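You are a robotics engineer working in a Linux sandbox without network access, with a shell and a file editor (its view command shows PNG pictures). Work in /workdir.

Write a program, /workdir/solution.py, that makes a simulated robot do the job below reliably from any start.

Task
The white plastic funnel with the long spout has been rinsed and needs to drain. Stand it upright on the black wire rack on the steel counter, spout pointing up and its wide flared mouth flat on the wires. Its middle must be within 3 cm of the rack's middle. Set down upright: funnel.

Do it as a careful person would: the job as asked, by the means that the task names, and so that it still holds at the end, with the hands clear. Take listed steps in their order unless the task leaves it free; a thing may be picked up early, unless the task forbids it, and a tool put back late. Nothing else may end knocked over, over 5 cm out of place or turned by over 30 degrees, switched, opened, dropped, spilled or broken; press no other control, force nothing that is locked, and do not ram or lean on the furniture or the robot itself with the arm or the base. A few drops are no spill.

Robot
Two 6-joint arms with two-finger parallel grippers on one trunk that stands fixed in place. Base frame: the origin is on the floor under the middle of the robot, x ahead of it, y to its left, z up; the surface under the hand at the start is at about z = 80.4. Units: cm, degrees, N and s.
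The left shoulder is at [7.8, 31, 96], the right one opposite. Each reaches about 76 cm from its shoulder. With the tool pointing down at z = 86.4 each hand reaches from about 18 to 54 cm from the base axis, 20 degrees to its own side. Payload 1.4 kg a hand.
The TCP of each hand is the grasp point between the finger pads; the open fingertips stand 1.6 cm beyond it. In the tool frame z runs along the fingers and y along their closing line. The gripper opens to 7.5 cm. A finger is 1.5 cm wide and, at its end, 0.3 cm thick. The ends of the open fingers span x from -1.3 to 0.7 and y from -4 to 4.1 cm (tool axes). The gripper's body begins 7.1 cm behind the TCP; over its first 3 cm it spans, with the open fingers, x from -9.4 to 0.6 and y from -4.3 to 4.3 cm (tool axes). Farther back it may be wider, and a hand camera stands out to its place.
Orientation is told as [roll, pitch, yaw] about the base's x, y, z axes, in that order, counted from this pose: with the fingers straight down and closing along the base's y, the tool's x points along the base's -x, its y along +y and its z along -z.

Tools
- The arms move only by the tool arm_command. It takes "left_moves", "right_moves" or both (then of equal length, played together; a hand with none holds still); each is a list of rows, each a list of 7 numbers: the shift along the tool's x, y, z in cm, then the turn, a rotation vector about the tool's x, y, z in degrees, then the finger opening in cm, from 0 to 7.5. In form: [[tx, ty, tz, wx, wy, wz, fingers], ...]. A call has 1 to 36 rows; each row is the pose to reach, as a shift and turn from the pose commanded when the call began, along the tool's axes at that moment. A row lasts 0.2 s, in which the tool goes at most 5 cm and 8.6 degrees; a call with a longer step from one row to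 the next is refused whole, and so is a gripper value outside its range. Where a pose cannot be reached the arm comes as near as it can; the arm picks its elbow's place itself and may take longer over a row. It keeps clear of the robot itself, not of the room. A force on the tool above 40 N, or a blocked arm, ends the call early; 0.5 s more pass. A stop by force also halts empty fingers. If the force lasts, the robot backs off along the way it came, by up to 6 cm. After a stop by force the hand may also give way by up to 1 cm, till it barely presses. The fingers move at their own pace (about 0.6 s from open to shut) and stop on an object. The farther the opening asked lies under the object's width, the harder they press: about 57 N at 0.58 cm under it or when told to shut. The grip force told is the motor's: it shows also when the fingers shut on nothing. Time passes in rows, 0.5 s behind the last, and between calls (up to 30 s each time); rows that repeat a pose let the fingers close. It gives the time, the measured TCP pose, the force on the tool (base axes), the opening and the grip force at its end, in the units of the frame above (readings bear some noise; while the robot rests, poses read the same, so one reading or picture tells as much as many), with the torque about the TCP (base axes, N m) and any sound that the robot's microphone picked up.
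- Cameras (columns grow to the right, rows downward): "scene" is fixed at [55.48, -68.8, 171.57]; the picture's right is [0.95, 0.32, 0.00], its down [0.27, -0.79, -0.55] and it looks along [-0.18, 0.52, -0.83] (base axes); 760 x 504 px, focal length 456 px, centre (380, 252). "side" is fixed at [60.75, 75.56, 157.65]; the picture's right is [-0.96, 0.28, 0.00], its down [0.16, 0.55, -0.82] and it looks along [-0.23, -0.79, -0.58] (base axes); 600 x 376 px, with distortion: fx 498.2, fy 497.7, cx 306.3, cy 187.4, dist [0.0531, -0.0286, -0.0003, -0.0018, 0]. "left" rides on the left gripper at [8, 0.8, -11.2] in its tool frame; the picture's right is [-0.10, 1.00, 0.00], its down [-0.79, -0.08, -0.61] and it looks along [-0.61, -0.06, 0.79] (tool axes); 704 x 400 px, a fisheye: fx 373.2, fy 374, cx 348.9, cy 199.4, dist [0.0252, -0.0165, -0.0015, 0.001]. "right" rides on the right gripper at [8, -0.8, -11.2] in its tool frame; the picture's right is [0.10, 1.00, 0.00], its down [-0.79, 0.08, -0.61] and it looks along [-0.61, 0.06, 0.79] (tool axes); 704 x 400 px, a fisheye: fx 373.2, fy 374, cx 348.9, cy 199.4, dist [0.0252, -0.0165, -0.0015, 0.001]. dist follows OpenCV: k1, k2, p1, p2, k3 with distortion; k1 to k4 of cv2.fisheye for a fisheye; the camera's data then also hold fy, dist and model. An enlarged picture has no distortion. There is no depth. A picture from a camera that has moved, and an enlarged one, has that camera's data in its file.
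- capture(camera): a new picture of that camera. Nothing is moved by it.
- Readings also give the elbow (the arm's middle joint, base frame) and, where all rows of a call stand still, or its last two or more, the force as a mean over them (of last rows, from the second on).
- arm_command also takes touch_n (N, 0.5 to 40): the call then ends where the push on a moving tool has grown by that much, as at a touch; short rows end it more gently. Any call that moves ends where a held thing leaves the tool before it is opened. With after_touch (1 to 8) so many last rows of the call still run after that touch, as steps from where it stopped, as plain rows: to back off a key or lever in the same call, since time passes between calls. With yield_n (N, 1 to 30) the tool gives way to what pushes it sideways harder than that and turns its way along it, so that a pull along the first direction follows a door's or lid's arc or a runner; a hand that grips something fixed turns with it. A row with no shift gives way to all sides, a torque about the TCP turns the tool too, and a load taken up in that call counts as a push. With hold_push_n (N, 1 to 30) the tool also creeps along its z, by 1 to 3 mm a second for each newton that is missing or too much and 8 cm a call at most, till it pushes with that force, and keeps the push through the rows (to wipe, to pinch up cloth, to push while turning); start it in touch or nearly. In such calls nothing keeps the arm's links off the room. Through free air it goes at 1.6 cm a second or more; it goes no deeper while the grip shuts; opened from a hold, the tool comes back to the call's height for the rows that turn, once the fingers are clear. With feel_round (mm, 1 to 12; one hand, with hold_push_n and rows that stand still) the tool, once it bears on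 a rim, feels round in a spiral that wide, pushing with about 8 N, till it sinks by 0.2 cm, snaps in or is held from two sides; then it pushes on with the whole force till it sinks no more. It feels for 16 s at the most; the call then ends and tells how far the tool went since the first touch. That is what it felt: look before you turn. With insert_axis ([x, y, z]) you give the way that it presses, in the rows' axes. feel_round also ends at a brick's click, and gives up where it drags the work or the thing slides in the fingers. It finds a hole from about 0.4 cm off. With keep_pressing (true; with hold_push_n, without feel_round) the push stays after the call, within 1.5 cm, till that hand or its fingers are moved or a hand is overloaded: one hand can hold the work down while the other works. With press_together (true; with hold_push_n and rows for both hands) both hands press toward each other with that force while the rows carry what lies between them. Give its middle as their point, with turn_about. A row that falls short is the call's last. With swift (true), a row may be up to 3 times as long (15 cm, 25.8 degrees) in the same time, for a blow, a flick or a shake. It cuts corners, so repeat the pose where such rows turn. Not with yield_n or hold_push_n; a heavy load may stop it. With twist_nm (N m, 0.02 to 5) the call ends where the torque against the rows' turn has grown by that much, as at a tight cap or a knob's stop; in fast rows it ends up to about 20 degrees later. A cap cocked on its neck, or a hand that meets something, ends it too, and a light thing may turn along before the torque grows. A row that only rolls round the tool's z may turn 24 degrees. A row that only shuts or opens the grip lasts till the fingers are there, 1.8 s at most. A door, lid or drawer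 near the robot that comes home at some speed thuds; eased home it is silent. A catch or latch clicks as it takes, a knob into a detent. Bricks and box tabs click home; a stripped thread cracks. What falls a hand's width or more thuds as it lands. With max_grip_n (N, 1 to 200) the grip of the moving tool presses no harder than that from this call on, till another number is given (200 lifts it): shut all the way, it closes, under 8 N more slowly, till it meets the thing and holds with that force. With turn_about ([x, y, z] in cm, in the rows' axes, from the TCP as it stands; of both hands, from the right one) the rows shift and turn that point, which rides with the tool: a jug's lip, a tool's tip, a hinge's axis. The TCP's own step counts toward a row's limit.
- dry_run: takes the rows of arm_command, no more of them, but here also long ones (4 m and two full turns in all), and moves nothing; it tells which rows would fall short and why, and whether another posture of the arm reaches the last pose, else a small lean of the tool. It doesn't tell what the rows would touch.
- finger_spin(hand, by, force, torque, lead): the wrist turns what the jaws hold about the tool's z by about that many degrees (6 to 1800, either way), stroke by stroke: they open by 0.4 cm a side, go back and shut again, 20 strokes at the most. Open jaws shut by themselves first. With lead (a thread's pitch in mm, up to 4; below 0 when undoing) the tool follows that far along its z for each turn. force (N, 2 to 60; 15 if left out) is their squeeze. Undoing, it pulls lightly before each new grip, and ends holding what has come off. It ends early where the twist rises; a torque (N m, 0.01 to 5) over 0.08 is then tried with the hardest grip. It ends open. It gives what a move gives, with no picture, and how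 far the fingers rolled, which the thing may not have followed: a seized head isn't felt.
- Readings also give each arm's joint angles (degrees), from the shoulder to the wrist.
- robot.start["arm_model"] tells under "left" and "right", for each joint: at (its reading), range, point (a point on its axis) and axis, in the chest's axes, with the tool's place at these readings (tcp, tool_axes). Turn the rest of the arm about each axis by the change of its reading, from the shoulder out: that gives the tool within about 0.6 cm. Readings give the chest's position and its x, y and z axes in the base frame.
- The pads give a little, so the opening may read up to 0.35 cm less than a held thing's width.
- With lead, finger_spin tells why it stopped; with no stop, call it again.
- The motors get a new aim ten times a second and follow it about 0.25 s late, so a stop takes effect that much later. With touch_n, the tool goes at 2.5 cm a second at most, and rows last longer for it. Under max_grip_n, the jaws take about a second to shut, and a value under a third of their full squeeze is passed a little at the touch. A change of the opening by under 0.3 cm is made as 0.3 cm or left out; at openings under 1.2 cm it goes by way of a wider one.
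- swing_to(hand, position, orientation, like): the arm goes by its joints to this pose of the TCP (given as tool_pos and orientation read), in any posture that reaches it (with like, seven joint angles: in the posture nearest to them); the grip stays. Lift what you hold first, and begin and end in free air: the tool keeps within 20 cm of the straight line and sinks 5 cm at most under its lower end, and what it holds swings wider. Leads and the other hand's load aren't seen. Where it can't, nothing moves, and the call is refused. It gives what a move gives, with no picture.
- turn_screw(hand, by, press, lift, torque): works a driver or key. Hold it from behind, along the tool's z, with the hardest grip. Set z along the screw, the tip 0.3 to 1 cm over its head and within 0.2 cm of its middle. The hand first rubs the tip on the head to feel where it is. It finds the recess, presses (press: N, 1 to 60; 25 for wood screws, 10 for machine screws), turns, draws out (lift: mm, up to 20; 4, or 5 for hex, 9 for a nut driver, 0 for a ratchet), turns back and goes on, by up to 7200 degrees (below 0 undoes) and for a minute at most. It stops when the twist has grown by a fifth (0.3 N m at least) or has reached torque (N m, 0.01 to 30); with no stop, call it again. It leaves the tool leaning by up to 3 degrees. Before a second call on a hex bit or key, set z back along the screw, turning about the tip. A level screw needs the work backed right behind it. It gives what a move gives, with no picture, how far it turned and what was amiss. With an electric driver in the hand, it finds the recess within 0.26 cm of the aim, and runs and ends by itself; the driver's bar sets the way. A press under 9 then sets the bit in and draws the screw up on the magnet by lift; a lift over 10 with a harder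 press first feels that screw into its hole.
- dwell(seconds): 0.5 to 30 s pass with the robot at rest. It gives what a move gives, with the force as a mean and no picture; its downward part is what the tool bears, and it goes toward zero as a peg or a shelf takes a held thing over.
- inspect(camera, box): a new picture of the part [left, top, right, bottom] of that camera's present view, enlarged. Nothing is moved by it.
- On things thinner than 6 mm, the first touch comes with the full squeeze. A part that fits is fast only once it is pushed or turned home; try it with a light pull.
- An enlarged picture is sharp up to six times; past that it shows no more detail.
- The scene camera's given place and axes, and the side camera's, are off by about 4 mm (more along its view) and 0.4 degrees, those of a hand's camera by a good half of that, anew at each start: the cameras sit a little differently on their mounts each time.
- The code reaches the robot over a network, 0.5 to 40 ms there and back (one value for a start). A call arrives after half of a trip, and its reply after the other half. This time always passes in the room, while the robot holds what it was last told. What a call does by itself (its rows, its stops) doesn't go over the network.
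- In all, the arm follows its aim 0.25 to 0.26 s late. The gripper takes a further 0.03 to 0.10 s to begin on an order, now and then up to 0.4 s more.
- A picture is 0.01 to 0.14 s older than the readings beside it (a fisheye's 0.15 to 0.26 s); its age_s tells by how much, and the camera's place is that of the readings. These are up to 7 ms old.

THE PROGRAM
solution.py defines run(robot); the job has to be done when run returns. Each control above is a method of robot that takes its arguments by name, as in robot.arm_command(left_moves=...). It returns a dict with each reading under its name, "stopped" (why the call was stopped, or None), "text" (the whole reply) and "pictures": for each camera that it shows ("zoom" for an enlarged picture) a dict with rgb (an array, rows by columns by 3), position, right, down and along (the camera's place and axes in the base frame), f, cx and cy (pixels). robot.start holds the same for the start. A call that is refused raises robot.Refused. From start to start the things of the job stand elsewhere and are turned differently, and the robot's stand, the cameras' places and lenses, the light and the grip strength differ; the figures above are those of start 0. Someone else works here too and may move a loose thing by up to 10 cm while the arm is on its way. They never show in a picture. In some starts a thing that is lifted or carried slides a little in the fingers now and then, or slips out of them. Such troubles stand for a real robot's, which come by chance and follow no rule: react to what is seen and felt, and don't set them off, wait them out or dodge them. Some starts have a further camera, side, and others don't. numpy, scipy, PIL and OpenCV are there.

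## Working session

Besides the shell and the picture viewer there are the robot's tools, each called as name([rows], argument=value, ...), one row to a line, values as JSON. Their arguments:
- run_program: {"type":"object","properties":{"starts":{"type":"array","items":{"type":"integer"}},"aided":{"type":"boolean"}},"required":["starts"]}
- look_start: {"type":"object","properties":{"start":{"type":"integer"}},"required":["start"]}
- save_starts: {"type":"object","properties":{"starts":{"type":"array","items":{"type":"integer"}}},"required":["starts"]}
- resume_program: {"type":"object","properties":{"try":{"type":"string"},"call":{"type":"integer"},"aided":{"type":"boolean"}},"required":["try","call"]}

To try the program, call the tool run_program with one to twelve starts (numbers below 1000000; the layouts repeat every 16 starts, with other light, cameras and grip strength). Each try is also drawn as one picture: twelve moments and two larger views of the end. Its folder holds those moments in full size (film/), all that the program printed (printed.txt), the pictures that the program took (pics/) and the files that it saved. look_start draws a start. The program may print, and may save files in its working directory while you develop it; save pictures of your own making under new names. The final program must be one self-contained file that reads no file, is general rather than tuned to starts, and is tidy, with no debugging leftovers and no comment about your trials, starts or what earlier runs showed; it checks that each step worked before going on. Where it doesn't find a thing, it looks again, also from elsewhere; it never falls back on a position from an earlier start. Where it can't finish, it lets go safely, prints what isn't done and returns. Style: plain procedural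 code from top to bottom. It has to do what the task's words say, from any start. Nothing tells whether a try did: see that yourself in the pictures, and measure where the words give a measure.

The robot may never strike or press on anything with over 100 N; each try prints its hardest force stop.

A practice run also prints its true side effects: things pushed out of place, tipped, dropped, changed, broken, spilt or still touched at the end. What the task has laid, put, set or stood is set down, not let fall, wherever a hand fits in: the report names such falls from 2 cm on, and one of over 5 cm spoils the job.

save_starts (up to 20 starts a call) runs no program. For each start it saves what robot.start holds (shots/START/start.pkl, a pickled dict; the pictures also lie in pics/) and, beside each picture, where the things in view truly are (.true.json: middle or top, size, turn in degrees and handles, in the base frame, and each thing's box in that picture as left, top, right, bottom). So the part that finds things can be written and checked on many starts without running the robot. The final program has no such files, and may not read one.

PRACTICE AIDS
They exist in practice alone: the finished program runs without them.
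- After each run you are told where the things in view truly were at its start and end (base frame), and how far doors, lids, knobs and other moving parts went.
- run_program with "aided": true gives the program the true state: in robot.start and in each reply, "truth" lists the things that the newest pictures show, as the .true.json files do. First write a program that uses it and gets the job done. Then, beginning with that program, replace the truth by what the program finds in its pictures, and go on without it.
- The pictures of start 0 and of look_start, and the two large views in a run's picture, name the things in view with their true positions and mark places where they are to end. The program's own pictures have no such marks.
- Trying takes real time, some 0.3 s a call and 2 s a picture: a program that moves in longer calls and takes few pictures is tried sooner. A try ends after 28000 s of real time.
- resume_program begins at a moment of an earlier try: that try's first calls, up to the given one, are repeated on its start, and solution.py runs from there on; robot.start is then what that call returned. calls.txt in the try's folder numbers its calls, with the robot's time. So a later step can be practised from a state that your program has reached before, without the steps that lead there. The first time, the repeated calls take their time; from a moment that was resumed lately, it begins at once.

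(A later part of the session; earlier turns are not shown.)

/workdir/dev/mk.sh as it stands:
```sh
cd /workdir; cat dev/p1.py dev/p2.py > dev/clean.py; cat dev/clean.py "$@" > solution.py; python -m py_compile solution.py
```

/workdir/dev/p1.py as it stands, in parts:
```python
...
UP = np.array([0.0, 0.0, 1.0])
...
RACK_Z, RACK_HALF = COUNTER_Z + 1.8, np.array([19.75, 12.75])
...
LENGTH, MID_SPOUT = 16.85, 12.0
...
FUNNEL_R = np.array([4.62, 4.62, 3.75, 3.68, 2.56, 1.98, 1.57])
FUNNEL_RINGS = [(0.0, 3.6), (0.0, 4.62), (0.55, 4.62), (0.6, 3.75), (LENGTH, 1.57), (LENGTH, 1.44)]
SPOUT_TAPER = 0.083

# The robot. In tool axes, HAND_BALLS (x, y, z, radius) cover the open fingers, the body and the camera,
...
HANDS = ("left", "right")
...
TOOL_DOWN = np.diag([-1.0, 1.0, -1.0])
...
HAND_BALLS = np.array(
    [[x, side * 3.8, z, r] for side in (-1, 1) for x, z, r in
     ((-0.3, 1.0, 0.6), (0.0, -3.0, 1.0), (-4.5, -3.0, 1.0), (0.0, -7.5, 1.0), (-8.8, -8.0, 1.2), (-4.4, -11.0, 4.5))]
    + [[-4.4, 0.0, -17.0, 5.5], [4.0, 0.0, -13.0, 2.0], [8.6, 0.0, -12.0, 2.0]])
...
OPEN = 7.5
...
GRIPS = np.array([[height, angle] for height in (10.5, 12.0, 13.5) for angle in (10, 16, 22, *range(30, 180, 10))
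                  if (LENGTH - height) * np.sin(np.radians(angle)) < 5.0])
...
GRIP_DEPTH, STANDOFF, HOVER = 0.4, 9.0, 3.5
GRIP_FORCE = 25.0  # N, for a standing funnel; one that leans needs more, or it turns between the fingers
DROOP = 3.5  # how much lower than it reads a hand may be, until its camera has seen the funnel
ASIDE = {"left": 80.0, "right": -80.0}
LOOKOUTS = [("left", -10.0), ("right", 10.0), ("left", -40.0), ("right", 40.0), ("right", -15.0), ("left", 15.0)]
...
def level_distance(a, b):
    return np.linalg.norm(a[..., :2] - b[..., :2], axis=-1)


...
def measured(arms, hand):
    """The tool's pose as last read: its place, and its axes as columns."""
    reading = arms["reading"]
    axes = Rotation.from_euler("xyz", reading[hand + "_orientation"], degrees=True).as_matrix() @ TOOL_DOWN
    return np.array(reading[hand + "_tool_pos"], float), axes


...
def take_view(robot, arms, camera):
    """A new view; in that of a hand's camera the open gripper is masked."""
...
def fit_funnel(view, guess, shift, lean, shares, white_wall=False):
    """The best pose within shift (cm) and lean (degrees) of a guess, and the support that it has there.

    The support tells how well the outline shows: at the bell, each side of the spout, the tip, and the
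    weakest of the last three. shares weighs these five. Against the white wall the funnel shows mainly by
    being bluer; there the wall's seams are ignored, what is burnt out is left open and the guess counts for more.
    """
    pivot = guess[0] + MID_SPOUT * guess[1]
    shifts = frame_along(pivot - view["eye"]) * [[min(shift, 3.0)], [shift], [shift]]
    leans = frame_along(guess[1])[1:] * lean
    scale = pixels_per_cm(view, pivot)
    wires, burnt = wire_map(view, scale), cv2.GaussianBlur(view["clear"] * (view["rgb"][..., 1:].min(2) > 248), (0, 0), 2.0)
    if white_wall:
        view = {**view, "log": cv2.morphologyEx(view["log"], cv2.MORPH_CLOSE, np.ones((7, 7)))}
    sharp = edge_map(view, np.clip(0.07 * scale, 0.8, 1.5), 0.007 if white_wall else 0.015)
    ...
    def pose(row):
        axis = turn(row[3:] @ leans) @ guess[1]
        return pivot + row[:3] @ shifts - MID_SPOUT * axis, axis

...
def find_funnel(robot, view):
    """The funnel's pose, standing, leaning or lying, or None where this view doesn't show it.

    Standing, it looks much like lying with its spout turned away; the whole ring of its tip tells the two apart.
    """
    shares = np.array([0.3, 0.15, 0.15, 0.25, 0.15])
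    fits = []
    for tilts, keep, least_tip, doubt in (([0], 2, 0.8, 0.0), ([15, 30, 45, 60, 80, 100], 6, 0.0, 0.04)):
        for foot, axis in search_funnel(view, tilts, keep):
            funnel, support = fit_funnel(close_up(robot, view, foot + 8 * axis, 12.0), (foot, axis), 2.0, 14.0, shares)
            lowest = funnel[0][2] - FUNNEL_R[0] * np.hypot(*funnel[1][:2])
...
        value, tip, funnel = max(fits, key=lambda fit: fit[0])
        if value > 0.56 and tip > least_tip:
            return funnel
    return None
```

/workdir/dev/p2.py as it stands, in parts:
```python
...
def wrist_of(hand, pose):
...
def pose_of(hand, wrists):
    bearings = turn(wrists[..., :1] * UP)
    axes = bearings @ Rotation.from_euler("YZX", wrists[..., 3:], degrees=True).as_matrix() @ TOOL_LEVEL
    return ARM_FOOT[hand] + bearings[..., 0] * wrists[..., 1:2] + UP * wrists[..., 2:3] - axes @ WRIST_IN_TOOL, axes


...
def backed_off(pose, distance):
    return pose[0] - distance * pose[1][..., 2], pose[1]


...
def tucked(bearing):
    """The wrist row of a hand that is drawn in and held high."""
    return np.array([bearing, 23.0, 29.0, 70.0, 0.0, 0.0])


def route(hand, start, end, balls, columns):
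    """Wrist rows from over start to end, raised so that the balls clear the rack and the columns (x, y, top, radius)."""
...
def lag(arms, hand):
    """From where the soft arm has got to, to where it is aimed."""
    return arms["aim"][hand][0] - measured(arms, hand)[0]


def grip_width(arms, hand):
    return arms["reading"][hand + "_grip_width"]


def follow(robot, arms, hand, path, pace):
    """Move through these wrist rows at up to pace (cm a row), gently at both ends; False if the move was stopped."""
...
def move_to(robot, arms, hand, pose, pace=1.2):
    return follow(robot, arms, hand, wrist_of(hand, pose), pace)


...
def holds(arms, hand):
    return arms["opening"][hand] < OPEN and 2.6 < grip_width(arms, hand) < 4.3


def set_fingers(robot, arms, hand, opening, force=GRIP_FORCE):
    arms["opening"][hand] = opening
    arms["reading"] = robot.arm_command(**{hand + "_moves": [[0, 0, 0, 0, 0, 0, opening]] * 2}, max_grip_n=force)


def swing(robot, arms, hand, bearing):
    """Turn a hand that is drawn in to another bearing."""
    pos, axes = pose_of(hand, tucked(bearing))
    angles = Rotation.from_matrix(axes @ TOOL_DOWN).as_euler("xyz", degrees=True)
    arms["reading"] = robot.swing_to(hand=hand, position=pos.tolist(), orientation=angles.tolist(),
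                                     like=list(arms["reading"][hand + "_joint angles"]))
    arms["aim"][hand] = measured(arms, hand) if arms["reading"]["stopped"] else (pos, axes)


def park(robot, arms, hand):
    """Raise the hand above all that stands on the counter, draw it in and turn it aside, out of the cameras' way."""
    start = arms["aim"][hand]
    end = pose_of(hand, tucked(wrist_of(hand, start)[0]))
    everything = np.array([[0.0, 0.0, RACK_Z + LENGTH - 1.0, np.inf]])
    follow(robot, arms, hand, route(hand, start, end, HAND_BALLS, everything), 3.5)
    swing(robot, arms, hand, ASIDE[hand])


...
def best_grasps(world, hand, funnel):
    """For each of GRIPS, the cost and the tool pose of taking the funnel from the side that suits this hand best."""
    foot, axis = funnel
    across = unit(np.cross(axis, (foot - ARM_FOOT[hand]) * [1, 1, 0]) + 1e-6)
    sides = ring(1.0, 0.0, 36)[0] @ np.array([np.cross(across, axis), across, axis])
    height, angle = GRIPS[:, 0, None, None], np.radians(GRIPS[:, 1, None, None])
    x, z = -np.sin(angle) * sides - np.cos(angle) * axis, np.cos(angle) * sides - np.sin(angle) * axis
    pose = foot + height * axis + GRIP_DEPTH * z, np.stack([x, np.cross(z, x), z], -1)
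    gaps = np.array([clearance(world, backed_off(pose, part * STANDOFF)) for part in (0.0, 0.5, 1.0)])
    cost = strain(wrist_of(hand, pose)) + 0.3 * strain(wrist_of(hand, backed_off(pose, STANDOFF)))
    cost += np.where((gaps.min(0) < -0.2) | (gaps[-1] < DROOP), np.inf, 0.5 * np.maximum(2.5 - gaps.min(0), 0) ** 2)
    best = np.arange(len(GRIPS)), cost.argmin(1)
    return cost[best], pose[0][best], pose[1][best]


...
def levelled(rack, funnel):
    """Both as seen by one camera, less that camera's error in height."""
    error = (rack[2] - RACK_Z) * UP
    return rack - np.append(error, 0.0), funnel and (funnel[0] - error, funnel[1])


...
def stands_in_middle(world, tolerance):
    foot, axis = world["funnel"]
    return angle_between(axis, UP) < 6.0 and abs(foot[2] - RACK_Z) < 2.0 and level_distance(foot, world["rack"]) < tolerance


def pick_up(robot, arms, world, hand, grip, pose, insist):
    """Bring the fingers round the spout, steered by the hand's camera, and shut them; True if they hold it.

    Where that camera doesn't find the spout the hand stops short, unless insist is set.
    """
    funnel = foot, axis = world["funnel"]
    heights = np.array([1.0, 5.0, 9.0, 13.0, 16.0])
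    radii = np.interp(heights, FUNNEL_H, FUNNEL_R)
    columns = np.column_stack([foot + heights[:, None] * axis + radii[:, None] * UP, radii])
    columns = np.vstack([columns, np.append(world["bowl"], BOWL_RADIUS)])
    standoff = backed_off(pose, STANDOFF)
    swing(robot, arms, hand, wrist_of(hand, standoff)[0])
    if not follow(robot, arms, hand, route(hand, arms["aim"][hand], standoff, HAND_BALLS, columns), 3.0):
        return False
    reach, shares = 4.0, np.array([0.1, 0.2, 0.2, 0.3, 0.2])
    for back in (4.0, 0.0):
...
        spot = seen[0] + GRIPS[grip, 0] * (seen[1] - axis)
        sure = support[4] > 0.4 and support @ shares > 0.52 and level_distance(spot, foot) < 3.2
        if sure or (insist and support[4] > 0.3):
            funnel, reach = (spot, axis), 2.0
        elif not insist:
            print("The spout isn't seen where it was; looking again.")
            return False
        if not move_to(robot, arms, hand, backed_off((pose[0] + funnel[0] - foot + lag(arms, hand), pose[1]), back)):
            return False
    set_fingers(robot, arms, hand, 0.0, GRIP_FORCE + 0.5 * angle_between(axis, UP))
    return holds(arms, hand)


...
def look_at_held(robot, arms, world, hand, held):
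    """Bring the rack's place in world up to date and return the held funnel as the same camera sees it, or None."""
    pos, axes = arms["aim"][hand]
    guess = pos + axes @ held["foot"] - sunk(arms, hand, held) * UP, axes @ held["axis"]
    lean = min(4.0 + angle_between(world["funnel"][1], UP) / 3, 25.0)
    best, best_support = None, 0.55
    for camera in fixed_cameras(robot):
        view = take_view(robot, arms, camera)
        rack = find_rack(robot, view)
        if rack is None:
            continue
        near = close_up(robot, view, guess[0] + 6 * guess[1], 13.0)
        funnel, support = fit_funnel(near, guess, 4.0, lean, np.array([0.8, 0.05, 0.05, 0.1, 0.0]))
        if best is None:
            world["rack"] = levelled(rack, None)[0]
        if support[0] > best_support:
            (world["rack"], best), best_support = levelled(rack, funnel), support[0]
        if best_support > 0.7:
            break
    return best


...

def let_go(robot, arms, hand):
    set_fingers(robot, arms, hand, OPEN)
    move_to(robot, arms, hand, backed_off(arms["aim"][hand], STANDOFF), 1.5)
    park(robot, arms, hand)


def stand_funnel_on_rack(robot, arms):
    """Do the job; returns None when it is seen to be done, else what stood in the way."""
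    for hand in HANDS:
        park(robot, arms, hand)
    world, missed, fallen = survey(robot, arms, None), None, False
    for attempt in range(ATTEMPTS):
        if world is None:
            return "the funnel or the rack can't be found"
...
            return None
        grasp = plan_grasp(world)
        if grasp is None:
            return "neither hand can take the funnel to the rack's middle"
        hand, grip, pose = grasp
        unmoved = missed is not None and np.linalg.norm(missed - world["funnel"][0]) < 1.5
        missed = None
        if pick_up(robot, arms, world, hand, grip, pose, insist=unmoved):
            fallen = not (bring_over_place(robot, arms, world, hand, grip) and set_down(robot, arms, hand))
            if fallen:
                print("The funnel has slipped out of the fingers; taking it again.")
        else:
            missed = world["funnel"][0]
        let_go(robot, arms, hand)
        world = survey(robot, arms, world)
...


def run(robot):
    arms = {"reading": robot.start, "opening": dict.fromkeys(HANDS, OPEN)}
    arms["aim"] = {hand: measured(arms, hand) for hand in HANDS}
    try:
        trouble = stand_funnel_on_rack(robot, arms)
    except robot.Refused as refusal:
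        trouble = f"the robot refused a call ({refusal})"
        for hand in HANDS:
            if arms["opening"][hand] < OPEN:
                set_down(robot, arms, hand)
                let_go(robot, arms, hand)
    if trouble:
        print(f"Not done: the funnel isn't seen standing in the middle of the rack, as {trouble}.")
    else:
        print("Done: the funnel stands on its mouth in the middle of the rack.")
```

```bash
cd /workdir; python - <<'E'
def rep(a,b):
    global s
    assert s.count(a)==1,(a,s.count(a))
    s=s.replace(a,b)
s=open('dev/p1.py').read()
rep('''SPOUT_TAPER = 0.083
''','''SPOUT_TAPER = 0.083  # cm of width for each cm of length

# How much each part of the funnel's outline counts: the bell, either side of the spout, its tip, and the
# weakest of the last three. The bowl hides the bell from a hand's camera, and the hand hides the spout it holds.
RESTING_SHARES = np.array([0.3, 0.15, 0.15, 0.25, 0.15])
APPROACH_SHARES = np.array([0.1, 0.2, 0.2, 0.3, 0.2])
HELD_SHARES = np.array([0.8, 0.05, 0.05, 0.1, 0.0])
BELL, TIP, WEAKEST = 0, 3, 4
''')
rep('''    The support tells how well the outline shows: at the bell, each side of the spout, the tip, and the
    weakest of the last three. shares weighs these five. Against the white wall the funnel shows mainly by
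    being bluer; there the wall's seams are ignored, what is burnt out is left open and the guess counts for more.
''','''    The support tells for each part of the outline how well it shows, and shares weighs the parts. Against the
    white wall the funnel shows mainly by being bluer; there the wall's seams are ignored, what is burnt out
    is left open, and the guess counts for more. A pose is a row of three shifts and two leans, each within 1.
''')
rep('''    shares = np.array([0.3, 0.15, 0.15, 0.25, 0.15])
''','')
rep('''(foot, axis), 2.0, 14.0, shares)''','''(foot, axis), 2.0, 14.0, RESTING_SHARES)''')
rep('''            lowest = funnel[0][2] - FUNNEL_R[0] * np.hypot(*funnel[1][:2])
            fits.append((support @ shares - doubt - 0.05 * max(lowest - RACK_Z - 2.0, 0.0), support[3], funnel))''',
'''            floating = max(funnel[0][2] - FUNNEL_R[0] * np.hypot(*funnel[1][:2]) - RACK_Z - 2.0, 0.0)
            fits.append((support @ RESTING_SHARES - doubt - 0.05 * floating, support[TIP], funnel))''')
rep('''DROOP = 3.5  # how much lower than it reads a hand may be, until its camera has seen the funnel
''','''USUAL_DROOP, MOST_DROOP = 1.0, 3.5  # how much lower than it reads the soft arm holds its hand
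''')
open('dev/p1.py','w').write(s)

s=open('dev/p2.py').read()
rep("(gaps[-1] < DROOP)","(gaps[-1] < MOST_DROOP)")
rep('''def swing(robot, arms, hand, bearing):
    """Turn a hand that is drawn in to another bearing."""
    pos, axes = pose_of(hand, tucked(bearing))
    angles = Rotation.from_matrix(axes @ TOOL_DOWN).as_euler("xyz", degrees=True)
    arms["reading"] = robot.swing_to(hand=hand, position=pos.tolist(), orientation=angles.tolist(),
                                     like=list(arms["reading"][hand + "_joint angles"]))
    arms["aim"][hand] = measured(arms, hand) if arms["reading"]["stopped"] else (pos, axes)
''','''def swing(robot, arms, hand, bearing):
    """Turn a hand that is drawn in to another bearing; False if the move was stopped."""
    pos, axes = pose_of(hand, tucked(bearing))
    angles = Rotation.from_matrix(axes @ TOOL_DOWN).as_euler("xyz", degrees=True)
    try:
        arms["reading"] = robot.swing_to(hand=hand, position=pos.tolist(), orientation=angles.tolist(),
                                         like=list(arms["reading"][hand + "_joint angles"]))
    except robot.Refused:
        return follow(robot, arms, hand, tucked(bearing), 3.0)
    arms["aim"][hand] = measured(arms, hand) if arms["reading"]["stopped"] else (pos, axes)
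    return not arms["reading"]["stopped"]
''')
rep('''    """Raise the hand above all that stands on the counter, draw it in and turn it aside, out of the cameras' way."""
    start = arms["aim"][hand]
    end = pose_of(hand, tucked(wrist_of(hand, start)[0]))
    everything = np.array([[0.0, 0.0, RACK_Z + LENGTH - 1.0, np.inf]])
    follow(robot, arms, hand, route(hand, start, end, HAND_BALLS, everything), 3.5)
    swing(robot, arms, hand, ASIDE[hand])
''','''    """Raise the hand above all that stands on the counter, draw it in and turn it aside; False if it stays blocked."""
    everything = np.array([[0.0, 0.0, RACK_Z + LENGTH - 1.0, np.inf]])
    for pace in (3.5, 1.5, 1.5):
        start = arms["aim"][hand]
        path = route(hand, start, pose_of(hand, tucked(wrist_of(hand, start)[0])), HAND_BALLS, everything)
        if follow(robot, arms, hand, path, pace) and swing(robot, arms, hand, ASIDE[hand]):
            return True
    return False
''')
rep('''    funnel = foot, axis = world["funnel"]
    heights''','''    foot, axis = world["funnel"]
    heights''')
rep('''    swing(robot, arms, hand, wrist_of(hand, standoff)[0])
    if not follow(robot, arms, hand, route(hand, arms["aim"][hand], standoff, HAND_BALLS, columns), 3.0):
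        return False
    reach, shares = 4.0, np.array([0.1, 0.2, 0.2, 0.3, 0.2])
    for back in (4.0, 0.0):
        seen, support = fit_funnel(take_view(robot, arms, hand), funnel, reach, 9.0, shares, white_wall=True)
        spot = seen[0] + GRIPS[grip, 0] * (seen[1] - axis)
        sure = support[4] > 0.4 and support @ shares > 0.52 and level_distance(spot, foot) < 3.2
        if sure or (insist and support[4] > 0.3):
            funnel, reach = (spot, axis), 2.0
''','''    if not (swing(robot, arms, hand, wrist_of(hand, standoff)[0])
            and follow(robot, arms, hand, route(hand, arms["aim"][hand], standoff, HAND_BALLS, columns), 3.0)):
        return False
    shift, doubt = USUAL_DROOP * UP, 4.0
    for back in (4.0, 0.0):
        seen, support = fit_funnel(take_view(robot, arms, hand), (foot + shift, axis), doubt, 9.0, APPROACH_SHARES, white_wall=True)
        spot = seen[0] + GRIPS[grip, 0] * (seen[1] - axis)
        sure = support[WEAKEST] > 0.4 and support @ APPROACH_SHARES > 0.52 and level_distance(spot, foot) < 3.2
        if sure or (insist and support[WEAKEST] > 0.3):
            shift, doubt = spot - foot, 2.0
''')
rep("(pose[0] + funnel[0] - foot + lag(arms, hand), pose[1])","(pose[0] + shift + lag(arms, hand), pose[1])")
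rep('''guess, 4.0, lean, np.array([0.8, 0.05, 0.05, 0.1, 0.0]))''','''guess, 4.0, lean, HELD_SHARES)''')
rep('''        if support[0] > best_support:
            (world["rack"], best), best_support = levelled(rack, funnel), support[0]
''','''        if support[BELL] > best_support:
            (world["rack"], best), best_support = levelled(rack, funnel), support[BELL]
''')
rep('''    set_fingers(robot, arms, hand, OPEN)
    move_to(robot, arms, hand, backed_off(arms["aim"][hand], STANDOFF), 1.5)
    park(robot, arms, hand)
''','''    """Open the fingers, draw them back and park the hand; False if it doesn't come free."""
    for _ in range(3):
        set_fingers(robot, arms, hand, OPEN)
        if grip_width(arms, hand) > OPEN - 1.5:
            move_to(robot, arms, hand, backed_off(arms["aim"][hand], STANDOFF), 1.5)
            return park(robot, arms, hand)
    return False
''')
rep('''    for hand in HANDS:
        park(robot, arms, hand)
''','''    for hand in HANDS:
        if not park(robot, arms, hand):
            return f"the {hand} arm is blocked"
''')
rep('''        let_go(robot, arms, hand)
        world = survey''','''        if not let_go(robot, arms, hand):
            return f"the {hand} hand doesn't come free"
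        world = survey''')
rep('''            if arms["opening"][hand] < OPEN:
''','''            if holds(arms, hand):
''')
open('dev/p2.py','w').write(s)
E
sh dev/mk.sh; sed -n '/^# The arms/,$p' solution.py; awk 'length>140' solution.py | wc -l; wc -l solution.py; python -m pyflakes solution.py 2>&1 | head
```

```text
# The arms. A tool pose is (place, axes as columns). The same pose in the arm's own terms is a wrist row:
# the wrist's bearing, radius and height from the arm's foot, then the tool's dip, swing and roll.

def wrist_of(hand, pose):
    pos, axes = pose
    offset = pos + axes @ WRIST_IN_TOOL - ARM_FOOT[hand]
    outward = unit(offset * [1, 1, 0])
    local = np.stack([outward, np.cross(UP, outward), np.broadcast_to(UP, outward.shape)], -2) @ axes @ TOOL_LEVEL.T
    bearing, dip, swing, roll = np.degrees([
        np.arctan2(outward[..., 1], outward[..., 0]), np.arctan2(-local[..., 2, 0], local[..., 0, 0]),
        np.arcsin(np.clip(local[..., 1, 0], -1, 1)), np.arctan2(-local[..., 1, 2], local[..., 1, 1])])
    return np.stack([bearing, np.sum(offset * outward, -1), offset[..., 2], dip, swing, roll], -1)


def pose_of(hand, wrists):
    bearings = turn(wrists[..., :1] * UP)
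    axes = bearings @ Rotation.from_euler("YZX", wrists[..., 3:], degrees=True).as_matrix() @ TOOL_LEVEL
    return ARM_FOOT[hand] + bearings[..., 0] * wrists[..., 1:2] + UP * wrists[..., 2:3] - axes @ WRIST_IN_TOOL, axes


def forearm_end(wrists):
    """How far out from the shoulder and how far above it the forearm ends."""
    dip = np.radians(wrists[..., 3])
    return wrists[..., 1] - SHOULDER_OUT - WRIST_LINK * np.cos(dip), wrists[..., 2] + WRIST_LINK * np.sin(dip)


def strain(wrists):
    """A cost that grows toward the arm's limits and is infinite beyond them."""
    out, up = forearm_end(wrists)
    span = np.hypot(out, up)
    slope = np.degrees(np.arctan2(up, out) - np.arccos(np.clip((FOREARM ** 2 + span ** 2 - UPPER_ARM ** 2) / (2 * FOREARM * span), -1, 1)))
    loads = ((span, 43.0, STRETCH - 0.8), (span, 16.0, 10.0), (out, 12.0, 4.0), (np.abs(wrists[..., 3] + slope - ELBOW_KINK), 65.0, 85.0),
             (np.abs(wrists[..., 4]), 0.0, 75.0), (np.abs(wrists[..., 5]), 0.0, 112.0))
    shares = np.maximum([(value - easy) / (limit - easy) for value, easy, limit in loads], 0)
    return np.where(shares.max(0) > 1, np.inf, 3 * np.sum(shares ** 2, axis=0))


def backed_off(pose, distance):
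    return pose[0] - distance * pose[1][..., 2], pose[1]


def ball_centres(pose, balls):
    return pose[0][..., None, :] + balls[:, :3] @ np.swapaxes(pose[1], -1, -2)


def tucked(bearing):
    """The wrist row of a hand that is drawn in and held high."""
    return np.array([bearing, 23.0, 29.0, 70.0, 0.0, 0.0])


def route(hand, start, end, balls, columns):
    """Wrist rows from over start to end, raised so that the balls clear the rack and the columns (x, y, top, radius)."""
    first, last = wrist_of(hand, start), wrist_of(hand, end)
    path = np.linspace(first, last, 2 + int(np.linalg.norm((last - first) * [1, 1, 1, 0.4, 0.4, 0.4])))
    centres = ball_centres(pose_of(hand, path), balls)
    near = level_distance(centres[:, :, None], columns) < balls[:, 3:] + columns[:, 3] + 2.5
    floor = np.where(near, columns[:, 2] + 4.0, RACK_Z + HOVER).max(-1)
    rise = np.maximum(floor + balls[:, 3] - centres[..., 2], 0).max(1)
    path[:, 2] += uniform_filter1d(maximum_filter1d(rise, 7), 7)
    return np.vstack([path, last])


def lag(arms, hand):
    """From where the soft arm has got to, to where it is aimed."""
    return arms["aim"][hand][0] - measured(arms, hand)[0]


def grip_width(arms, hand):
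    return arms["reading"][hand + "_grip_width"]


def follow(robot, arms, hand, path, pace):
    """Move through these wrist rows at up to pace (cm a row), gently at both ends; False if the move was stopped."""
    path = np.vstack([wrist_of(hand, arms["aim"][hand]), path])
    path = np.linspace(path[:-1], path[1:], 8, axis=1).reshape(-1, 6)
    out, up = forearm_end(path)
    path[:, 1] -= np.maximum(out - np.sqrt(np.maximum(STRETCH ** 2 - up ** 2, 0)), 0)
    steps = np.linalg.norm(np.diff(pose_of(hand, path)[0], axis=0), axis=1)
    turns = np.abs(np.diff(path[:, [0, 3, 4, 5]], axis=0)).sum(1)
    effort = np.append(0, np.cumsum(np.maximum(steps, turns / 2))) / pace
    s = np.append(np.linspace(0, 1, int(1.5 * effort[-1]) + 2)[1:], 1.0)
    wrists = np.column_stack([np.interp(s * s * (3 - 2 * s) * effort[-1], effort, column) for column in path.T])
    for part in np.array_split(wrists, np.ceil(len(wrists) / 36)):
        (pos, axes), (aim_pos, aim_axes) = pose_of(hand, part), arms["aim"][hand]
        rows = np.column_stack([(pos - aim_pos) @ aim_axes, Rotation.from_matrix(aim_axes.T @ axes).as_rotvec(degrees=True),
                                np.full(len(part), arms["opening"][hand])])
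        arms["reading"] = robot.arm_command(**{hand + "_moves": rows.tolist()})
        if arms["reading"]["stopped"]:
            arms["aim"][hand] = measured(arms, hand)
            return False
        arms["aim"][hand] = pos[-1], axes[-1]
    return True


def move_to(robot, arms, hand, pose, pace=1.2):
    return follow(robot, arms, hand, wrist_of(hand, pose), pace)


def raise_by(robot, arms, hand, height):
    pos, axes = arms["aim"][hand]
    return move_to(robot, arms, hand, (pos + height * UP, axes))


def holds(arms, hand):
    return arms["opening"][hand] < OPEN and 2.6 < grip_width(arms, hand) < 4.3


def set_fingers(robot, arms, hand, opening, force=GRIP_FORCE):
    arms["opening"][hand] = opening
    arms["reading"] = robot.arm_command(**{hand + "_moves": [[0, 0, 0, 0, 0, 0, opening]] * 2}, max_grip_n=force)


def swing(robot, arms, hand, bearing):
    """Turn a hand that is drawn in to another bearing; False if the move was stopped."""
    pos, axes = pose_of(hand, tucked(bearing))
    angles = Rotation.from_matrix(axes @ TOOL_DOWN).as_euler("xyz", degrees=True)
    try:
        arms["reading"] = robot.swing_to(hand=hand, position=pos.tolist(), orientation=angles.tolist(),
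                                         like=list(arms["reading"][hand + "_joint angles"]))
    except robot.Refused:
        return follow(robot, arms, hand, tucked(bearing), 3.0)
    arms["aim"][hand] = measured(arms, hand) if arms["reading"]["stopped"] else (pos, axes)
    return not arms["reading"]["stopped"]


def park(robot, arms, hand):
    """Raise the hand above all that stands on the counter, draw it in and turn it aside; False if it stays blocked."""
    everything = np.array([[0.0, 0.0, RACK_Z + LENGTH - 1.0, np.inf]])
    for pace in (3.5, 1.5, 1.5):
        start = arms["aim"][hand]
        path = route(hand, start, pose_of(hand, tucked(wrist_of(hand, start)[0])), HAND_BALLS, everything)
        if follow(robot, arms, hand, path, pace) and swing(robot, arms, hand, ASIDE[hand]):
            return True
    return False


# Planning. world holds the funnel, the rack and the bowl as last seen.

def clearance(world, pose):
    """The hand's least distance from the counter, the rack and the bowl's wall."""
    centres, radii = ball_centres(pose, HAND_BALLS), HAND_BALLS[:, 3]
    ground = np.where(outside_rack(world["rack"], centres) < radii + 1.0, RACK_Z, COUNTER_Z)
    wall = np.hypot(level_distance(centres, world["bowl"]) - BOWL_RADIUS, np.maximum(centres[..., 2] - BOWL_Z, 0))
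    return np.min(np.minimum(centres[..., 2] - ground, wall - 0.7) - radii, axis=-1)


def best_grasps(world, hand, funnel):
    """For each of GRIPS, the cost and the tool pose of taking the funnel from the side that suits this hand best."""
    foot, axis = funnel
    across = unit(np.cross(axis, (foot - ARM_FOOT[hand]) * [1, 1, 0]) + 1e-6)
    sides = ring(1.0, 0.0, 36)[0] @ np.array([np.cross(across, axis), across, axis])
    height, angle = GRIPS[:, 0, None, None], np.radians(GRIPS[:, 1, None, None])
    x, z = -np.sin(angle) * sides - np.cos(angle) * axis, np.cos(angle) * sides - np.sin(angle) * axis
    pose = foot + height * axis + GRIP_DEPTH * z, np.stack([x, np.cross(z, x), z], -1)
    gaps = np.array([clearance(world, backed_off(pose, part * STANDOFF)) for part in (0.0, 0.5, 1.0)])
    cost = strain(wrist_of(hand, pose)) + 0.3 * strain(wrist_of(hand, backed_off(pose, STANDOFF)))
    cost += np.where((gaps.min(0) < -0.2) | (gaps[-1] < MOST_DROOP), np.inf, 0.5 * np.maximum(2.5 - gaps.min(0), 0) ** 2)
    best = np.arange(len(GRIPS)), cost.argmin(1)
    return cost[best], pose[0][best], pose[1][best]


def resting_places(world):
    """Where the funnel can stand, and a cost for each place: on the rack, in the bowl or on the counter between."""
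    rack, bowl = world["rack"], world["bowl"]
    on_rack = rack[:3] + np.vstack([np.zeros(3)] + [ring(radius, 0.0, 12)[0] for radius in (1.5, 4.0, 6.5, 10.0, 13.0)])
    on_rack = on_rack[outside_rack(rack, on_rack) < -6.2]
    corners = np.array([rack[:3], bowl, world["funnel"][0] + 6 * world["funnel"][1]])
    mix = grid(np.arange(9), np.arange(7)) / 8
    mix = mix[mix.sum(1) <= 1]
    between = corners[0] + mix @ (corners[1:] - corners[0])
    between = between[(outside_rack(rack, between) > 6.0) & (level_distance(between, bowl) > BOWL_RADIUS + 7.5)]
    places = np.vstack([on_rack, between * [1, 1, 0] + COUNTER_Z * UP, np.append(bowl[:2], BOWL_FLOOR)])
    distance = level_distance(places, rack)
    return places, np.where(distance < NEAR_MIDDLE, 1.5 * distance, 2.0 + 0.1 * distance + 3.0 * (places[:, 2] < RACK_Z - 0.1))


def rate_places(world):
    """The resting places, and by hand, place and grip the tool's axes and the cost of finishing the job from there."""
    places, fees = resting_places(world)
    grasps = [[best_grasps(world, hand, (place, UP)) for place in places] for hand in HANDS]
    costs, axes = (np.array([[grasp[k] for grasp in row] for row in grasps]) for k in (0, 2))
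    costs += GRIP_COST + fees[:, None]
    final = level_distance(places, world["rack"]) < NEAR_MIDDLE
    onward = np.min(costs + costs[:, final].min(1, keepdims=True), axis=(0, 2))
    return places, axes, costs + np.where(final, 0.0, onward)[:, None]


def plan_grasp(world):
    """The hand, the grip and the tool pose with which to take the funnel, or None where no grasp leads on."""
    grasps = [best_grasps(world, hand, world["funnel"]) for hand in HANDS]
    costs = rate_places(world)[2].min(1) + [grasp[0] for grasp in grasps]
    side, grip = np.unravel_index(costs.argmin(), costs.shape)
    return (HANDS[side], grip, (grasps[side][1][grip], grasps[side][2][grip])) if np.isfinite(costs.min()) else None


def plan_place(world, hand, grip):
    """The best place for the funnel in this hand and grip, with the tool's axes there, or None."""
    places, axes, costs = rate_places(world)
    side = HANDS.index(hand)
    best = costs[side, :, grip].argmin()
    return (places[best], axes[side, best, grip]) if np.isfinite(costs[side, best, grip]) else None


# The steps of the job

def fixed_cameras(robot):
    return [camera for camera in ("scene", "side") if camera in robot.start["pictures"]]


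def levelled(rack, funnel):
    """Both as seen by one camera, less that camera's error in height."""
    error = (rack[2] - RACK_Z) * UP
    return rack - np.append(error, 0.0), funnel and (funnel[0] - error, funnel[1])


def grounded(funnel, rack, eye):
    """A standing funnel slid along the line of sight to the height of the rack or the bowl's floor; any other as it is."""
    foot, axis = funnel
    rise = (RACK_Z if outside_rack(rack, foot) < 0 else BOWL_FLOOR) - foot[2]
    sight = foot + MID_SPOUT * axis - eye
    return (foot + sight * rise / sight[2], axis) if angle_between(axis, UP) < 6.0 and abs(rise) < 2.5 else funnel


def survey(robot, arms, last):
    """Find the things with the fixed cameras, else with the hands' cameras from several places; None if that fails."""
    world = {}
    for camera, bearing in [(camera, None) for camera in fixed_cameras(robot)] + LOOKOUTS:
        if camera in HANDS:
            swing(robot, arms, camera, bearing)
        view = take_view(robot, arms, camera)
        if camera in HANDS:
            swing(robot, arms, camera, ASIDE[camera])
        rack, funnel = find_rack(robot, view), find_funnel(robot, view)
        if rack is not None:
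            rack, funnel = levelled(rack, funnel)
            funnel = funnel and grounded(funnel, rack, view["eye"])
        seen = {} if rack is None else {"rack": rack}
        if funnel:
            seen.update(funnel=funnel, bowl=find_bowl(view, last["bowl"] if last else funnel[0]))
        if len(seen) == 3:
            return seen
        world = {**seen, **world}
    return world if len(world) == 3 else None


def stands_in_middle(world, tolerance):
    foot, axis = world["funnel"]
    return angle_between(axis, UP) < 6.0 and abs(foot[2] - RACK_Z) < 2.0 and level_distance(foot, world["rack"]) < tolerance


def pick_up(robot, arms, world, hand, grip, pose, insist):
    """Bring the fingers round the spout, steered by the hand's camera, and shut them; True if they hold it.

    Where that camera doesn't find the spout the hand stops short, unless insist is set.
    """
    foot, axis = world["funnel"]
    heights = np.array([1.0, 5.0, 9.0, 13.0, 16.0])
    radii = np.interp(heights, FUNNEL_H, FUNNEL_R)
    columns = np.column_stack([foot + heights[:, None] * axis + radii[:, None] * UP, radii])
    columns = np.vstack([columns, np.append(world["bowl"], BOWL_RADIUS)])
    standoff = backed_off(pose, STANDOFF)
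    if not (swing(robot, arms, hand, wrist_of(hand, standoff)[0])
            and follow(robot, arms, hand, route(hand, arms["aim"][hand], standoff, HAND_BALLS, columns), 3.0)):
        return False
    shift, doubt = USUAL_DROOP * UP, 4.0
    for back in (4.0, 0.0):
        seen, support = fit_funnel(take_view(robot, arms, hand), (foot + shift, axis), doubt, 9.0, APPROACH_SHARES, white_wall=True)
        spot = seen[0] + GRIPS[grip, 0] * (seen[1] - axis)
        sure = support[WEAKEST] > 0.4 and support @ APPROACH_SHARES > 0.52 and level_distance(spot, foot) < 3.2
        if sure or (insist and support[WEAKEST] > 0.3):
            shift, doubt = spot - foot, 2.0
        elif not insist:
            print("The spout isn't seen where it was; looking again.")
            return False
        if not move_to(robot, arms, hand, backed_off((pose[0] + shift + lag(arms, hand), pose[1]), back)):
            return False
    set_fingers(robot, arms, hand, 0.0, GRIP_FORCE + 0.5 * angle_between(axis, UP))
    return holds(arms, hand)


def as_held(arms, hand, funnel):
    """The funnel's foot and axis in the axes of the tool as it is aimed, with the grip's width and the arm's sag just then."""
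    pos, axes = arms["aim"][hand]
    return {"foot": (funnel[0] - pos) @ axes, "axis": funnel[1] @ axes, "width": grip_width(arms, hand), "sag": lag(arms, hand)[2]}


def sunk(arms, hand, held):
    """How much lower the funnel hangs by now: the arm sags, and a narrower grip tells how far the tapered spout has slid."""
    return lag(arms, hand)[2] - held["sag"] + max(held["width"] - grip_width(arms, hand), 0.0) / SPOUT_TAPER


def pose_over(held, place, axes, height):
    """The tool pose near these axes that holds the funnel upright at this height over place."""
    axes = Rotation.align_vectors([UP], [axes @ held["axis"]])[0].as_matrix() @ axes
    return place + height * UP - axes @ held["foot"], axes


def carry(robot, arms, world, hand, held, target):
    """Lift the funnel clear and bring it over the target, in short stretches and higher by as much as it has sunk."""
    flange = held["foot"] + ring(FUNNEL_R[0], 0.0, 12)[0] @ np.roll(frame_along(held["axis"]), -1, axis=0)
    balls = np.vstack([HAND_BALLS, np.column_stack([flange, np.zeros(12)]), np.append(held["foot"] + LENGTH * held["axis"], FUNNEL_R[-1])])
    path = route(hand, arms["aim"][hand], pose_over(held, *target, HOVER), balls, np.append(world["bowl"], BOWL_RADIUS)[None])
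    for stretch in [path[:1]] * 2 + np.array_split(path[1:], np.ceil(len(path) / 15)):
        higher = max(sunk(arms, hand, held), 0.0)
        if not (follow(robot, arms, hand, stretch + [0, 0, higher, 0, 0, 0], 2.2) and holds(arms, hand)):
            return False
    return True


def look_at_held(robot, arms, world, hand, held):
    """Bring the rack's place in world up to date and return the held funnel as the same camera sees it, or None."""
    pos, axes = arms["aim"][hand]
    guess = pos + axes @ held["foot"] - sunk(arms, hand, held) * UP, axes @ held["axis"]
    lean = min(4.0 + angle_between(world["funnel"][1], UP) / 3, 25.0)
    best, best_support = None, 0.55
    for camera in fixed_cameras(robot):
        view = take_view(robot, arms, camera)
        rack = find_rack(robot, view)
        if rack is None:
            continue
        near = close_up(robot, view, guess[0] + 6 * guess[1], 13.0)
        funnel, support = fit_funnel(near, guess, 4.0, lean, HELD_SHARES)
        if best is None:
            world["rack"] = levelled(rack, None)[0]
        if support[BELL] > best_support:
            (world["rack"], best), best_support = levelled(rack, funnel), support[BELL]
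        if best_support > 0.7:
            break
    return best


def bring_over_place(robot, arms, world, hand, grip):
    """Carry the funnel to just over its place, corrected by the pictures; False if it has left the fingers."""
    held, target = as_held(arms, hand, world["funnel"]), plan_place(world, hand, grip)
    for _ in range(4):
        arrived = carry(robot, arms, world, hand, held, target)
        if not holds(arms, hand):
            return False
        funnel = look_at_held(robot, arms, world, hand, held)
        foot = funnel[0] if funnel else target[0]
        held = as_held(arms, hand, funnel) if funnel else held
        target = plan_place(world, hand, grip) or target
        if arrived and level_distance(foot, target[0]) < 2.0:
            move_to(robot, arms, hand, pose_over(held, *target, 1.5 + max(sunk(arms, hand, held), 0.0)))
            break
    return holds(arms, hand)


def set_down(robot, arms, hand):
    """Lower the funnel in small steps until the hand sinks no more, then take the pressure off; False if it has left the fingers."""
    heights = [measured(arms, hand)[0][2]]
    while len(heights) < 24 and holds(arms, hand) and raise_by(robot, arms, hand, -0.7):
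        heights.append(measured(arms, hand)[0][2])
        under_way = heights[0] - heights[-1] > 0.4 or lag(arms, hand)[2] < -1.3
        if under_way and heights[-2] - heights[-1] < 0.1:
            raise_by(robot, arms, hand, 0.7)
            break
    return holds(arms, hand)


def let_go(robot, arms, hand):
    """Open the fingers, draw them back and park the hand; False if it doesn't come free."""
    for _ in range(3):
        set_fingers(robot, arms, hand, OPEN)
        if grip_width(arms, hand) > OPEN - 1.5:
            move_to(robot, arms, hand, backed_off(arms["aim"][hand], STANDOFF), 1.5)
            return park(robot, arms, hand)
    return False


def stand_funnel_on_rack(robot, arms):
    """Do the job; returns None when it is seen to be done, else what stood in the way."""
    for hand in HANDS:
        if not park(robot, arms, hand):
            return f"the {hand} arm is blocked"
    world, missed, fallen = survey(robot, arms, None), None, False
    for attempt in range(ATTEMPTS):
        if world is None:
            return "the funnel or the rack can't be found"
        if stands_in_middle(world, min(NEAR_MIDDLE + 0.2 * attempt, 2.5)) and not fallen:
            return None
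        grasp = plan_grasp(world)
        if grasp is None:
            return "neither hand can take the funnel to the rack's middle"
        hand, grip, pose = grasp
        unmoved = missed is not None and np.linalg.norm(missed - world["funnel"][0]) < 1.5
        missed = None
        if pick_up(robot, arms, world, hand, grip, pose, insist=unmoved):
            fallen = not (bring_over_place(robot, arms, world, hand, grip) and set_down(robot, arms, hand))
            if fallen:
                print("The funnel has slipped out of the fingers; taking it again.")
        else:
            missed = world["funnel"][0]
        if not let_go(robot, arms, hand):
            return f"the {hand} hand doesn't come free"
        world = survey(robot, arms, world)
    return None if world and stands_in_middle(world, 2.8) else f"{ATTEMPTS} attempts didn't bring it there"


def run(robot):
    arms = {"reading": robot.start, "opening": dict.fromkeys(HANDS, OPEN)}
    arms["aim"] = {hand: measured(arms, hand) for hand in HANDS}
    try:
        trouble = stand_funnel_on_rack(robot, arms)
    except robot.Refused as refusal:
        trouble = f"the robot refused a call ({refusal})"
        for hand in HANDS:
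            if holds(arms, hand):
                set_down(robot, arms, hand)
                let_go(robot, arms, hand)
    if trouble:
        print(f"Not done: the funnel isn't seen standing in the middle of the rack, as {trouble}.")
    else:
        print("Done: the funnel stands on its mouth in the middle of the rack.")
1
804 solution.py
python3.13: No module named pyflakes
```

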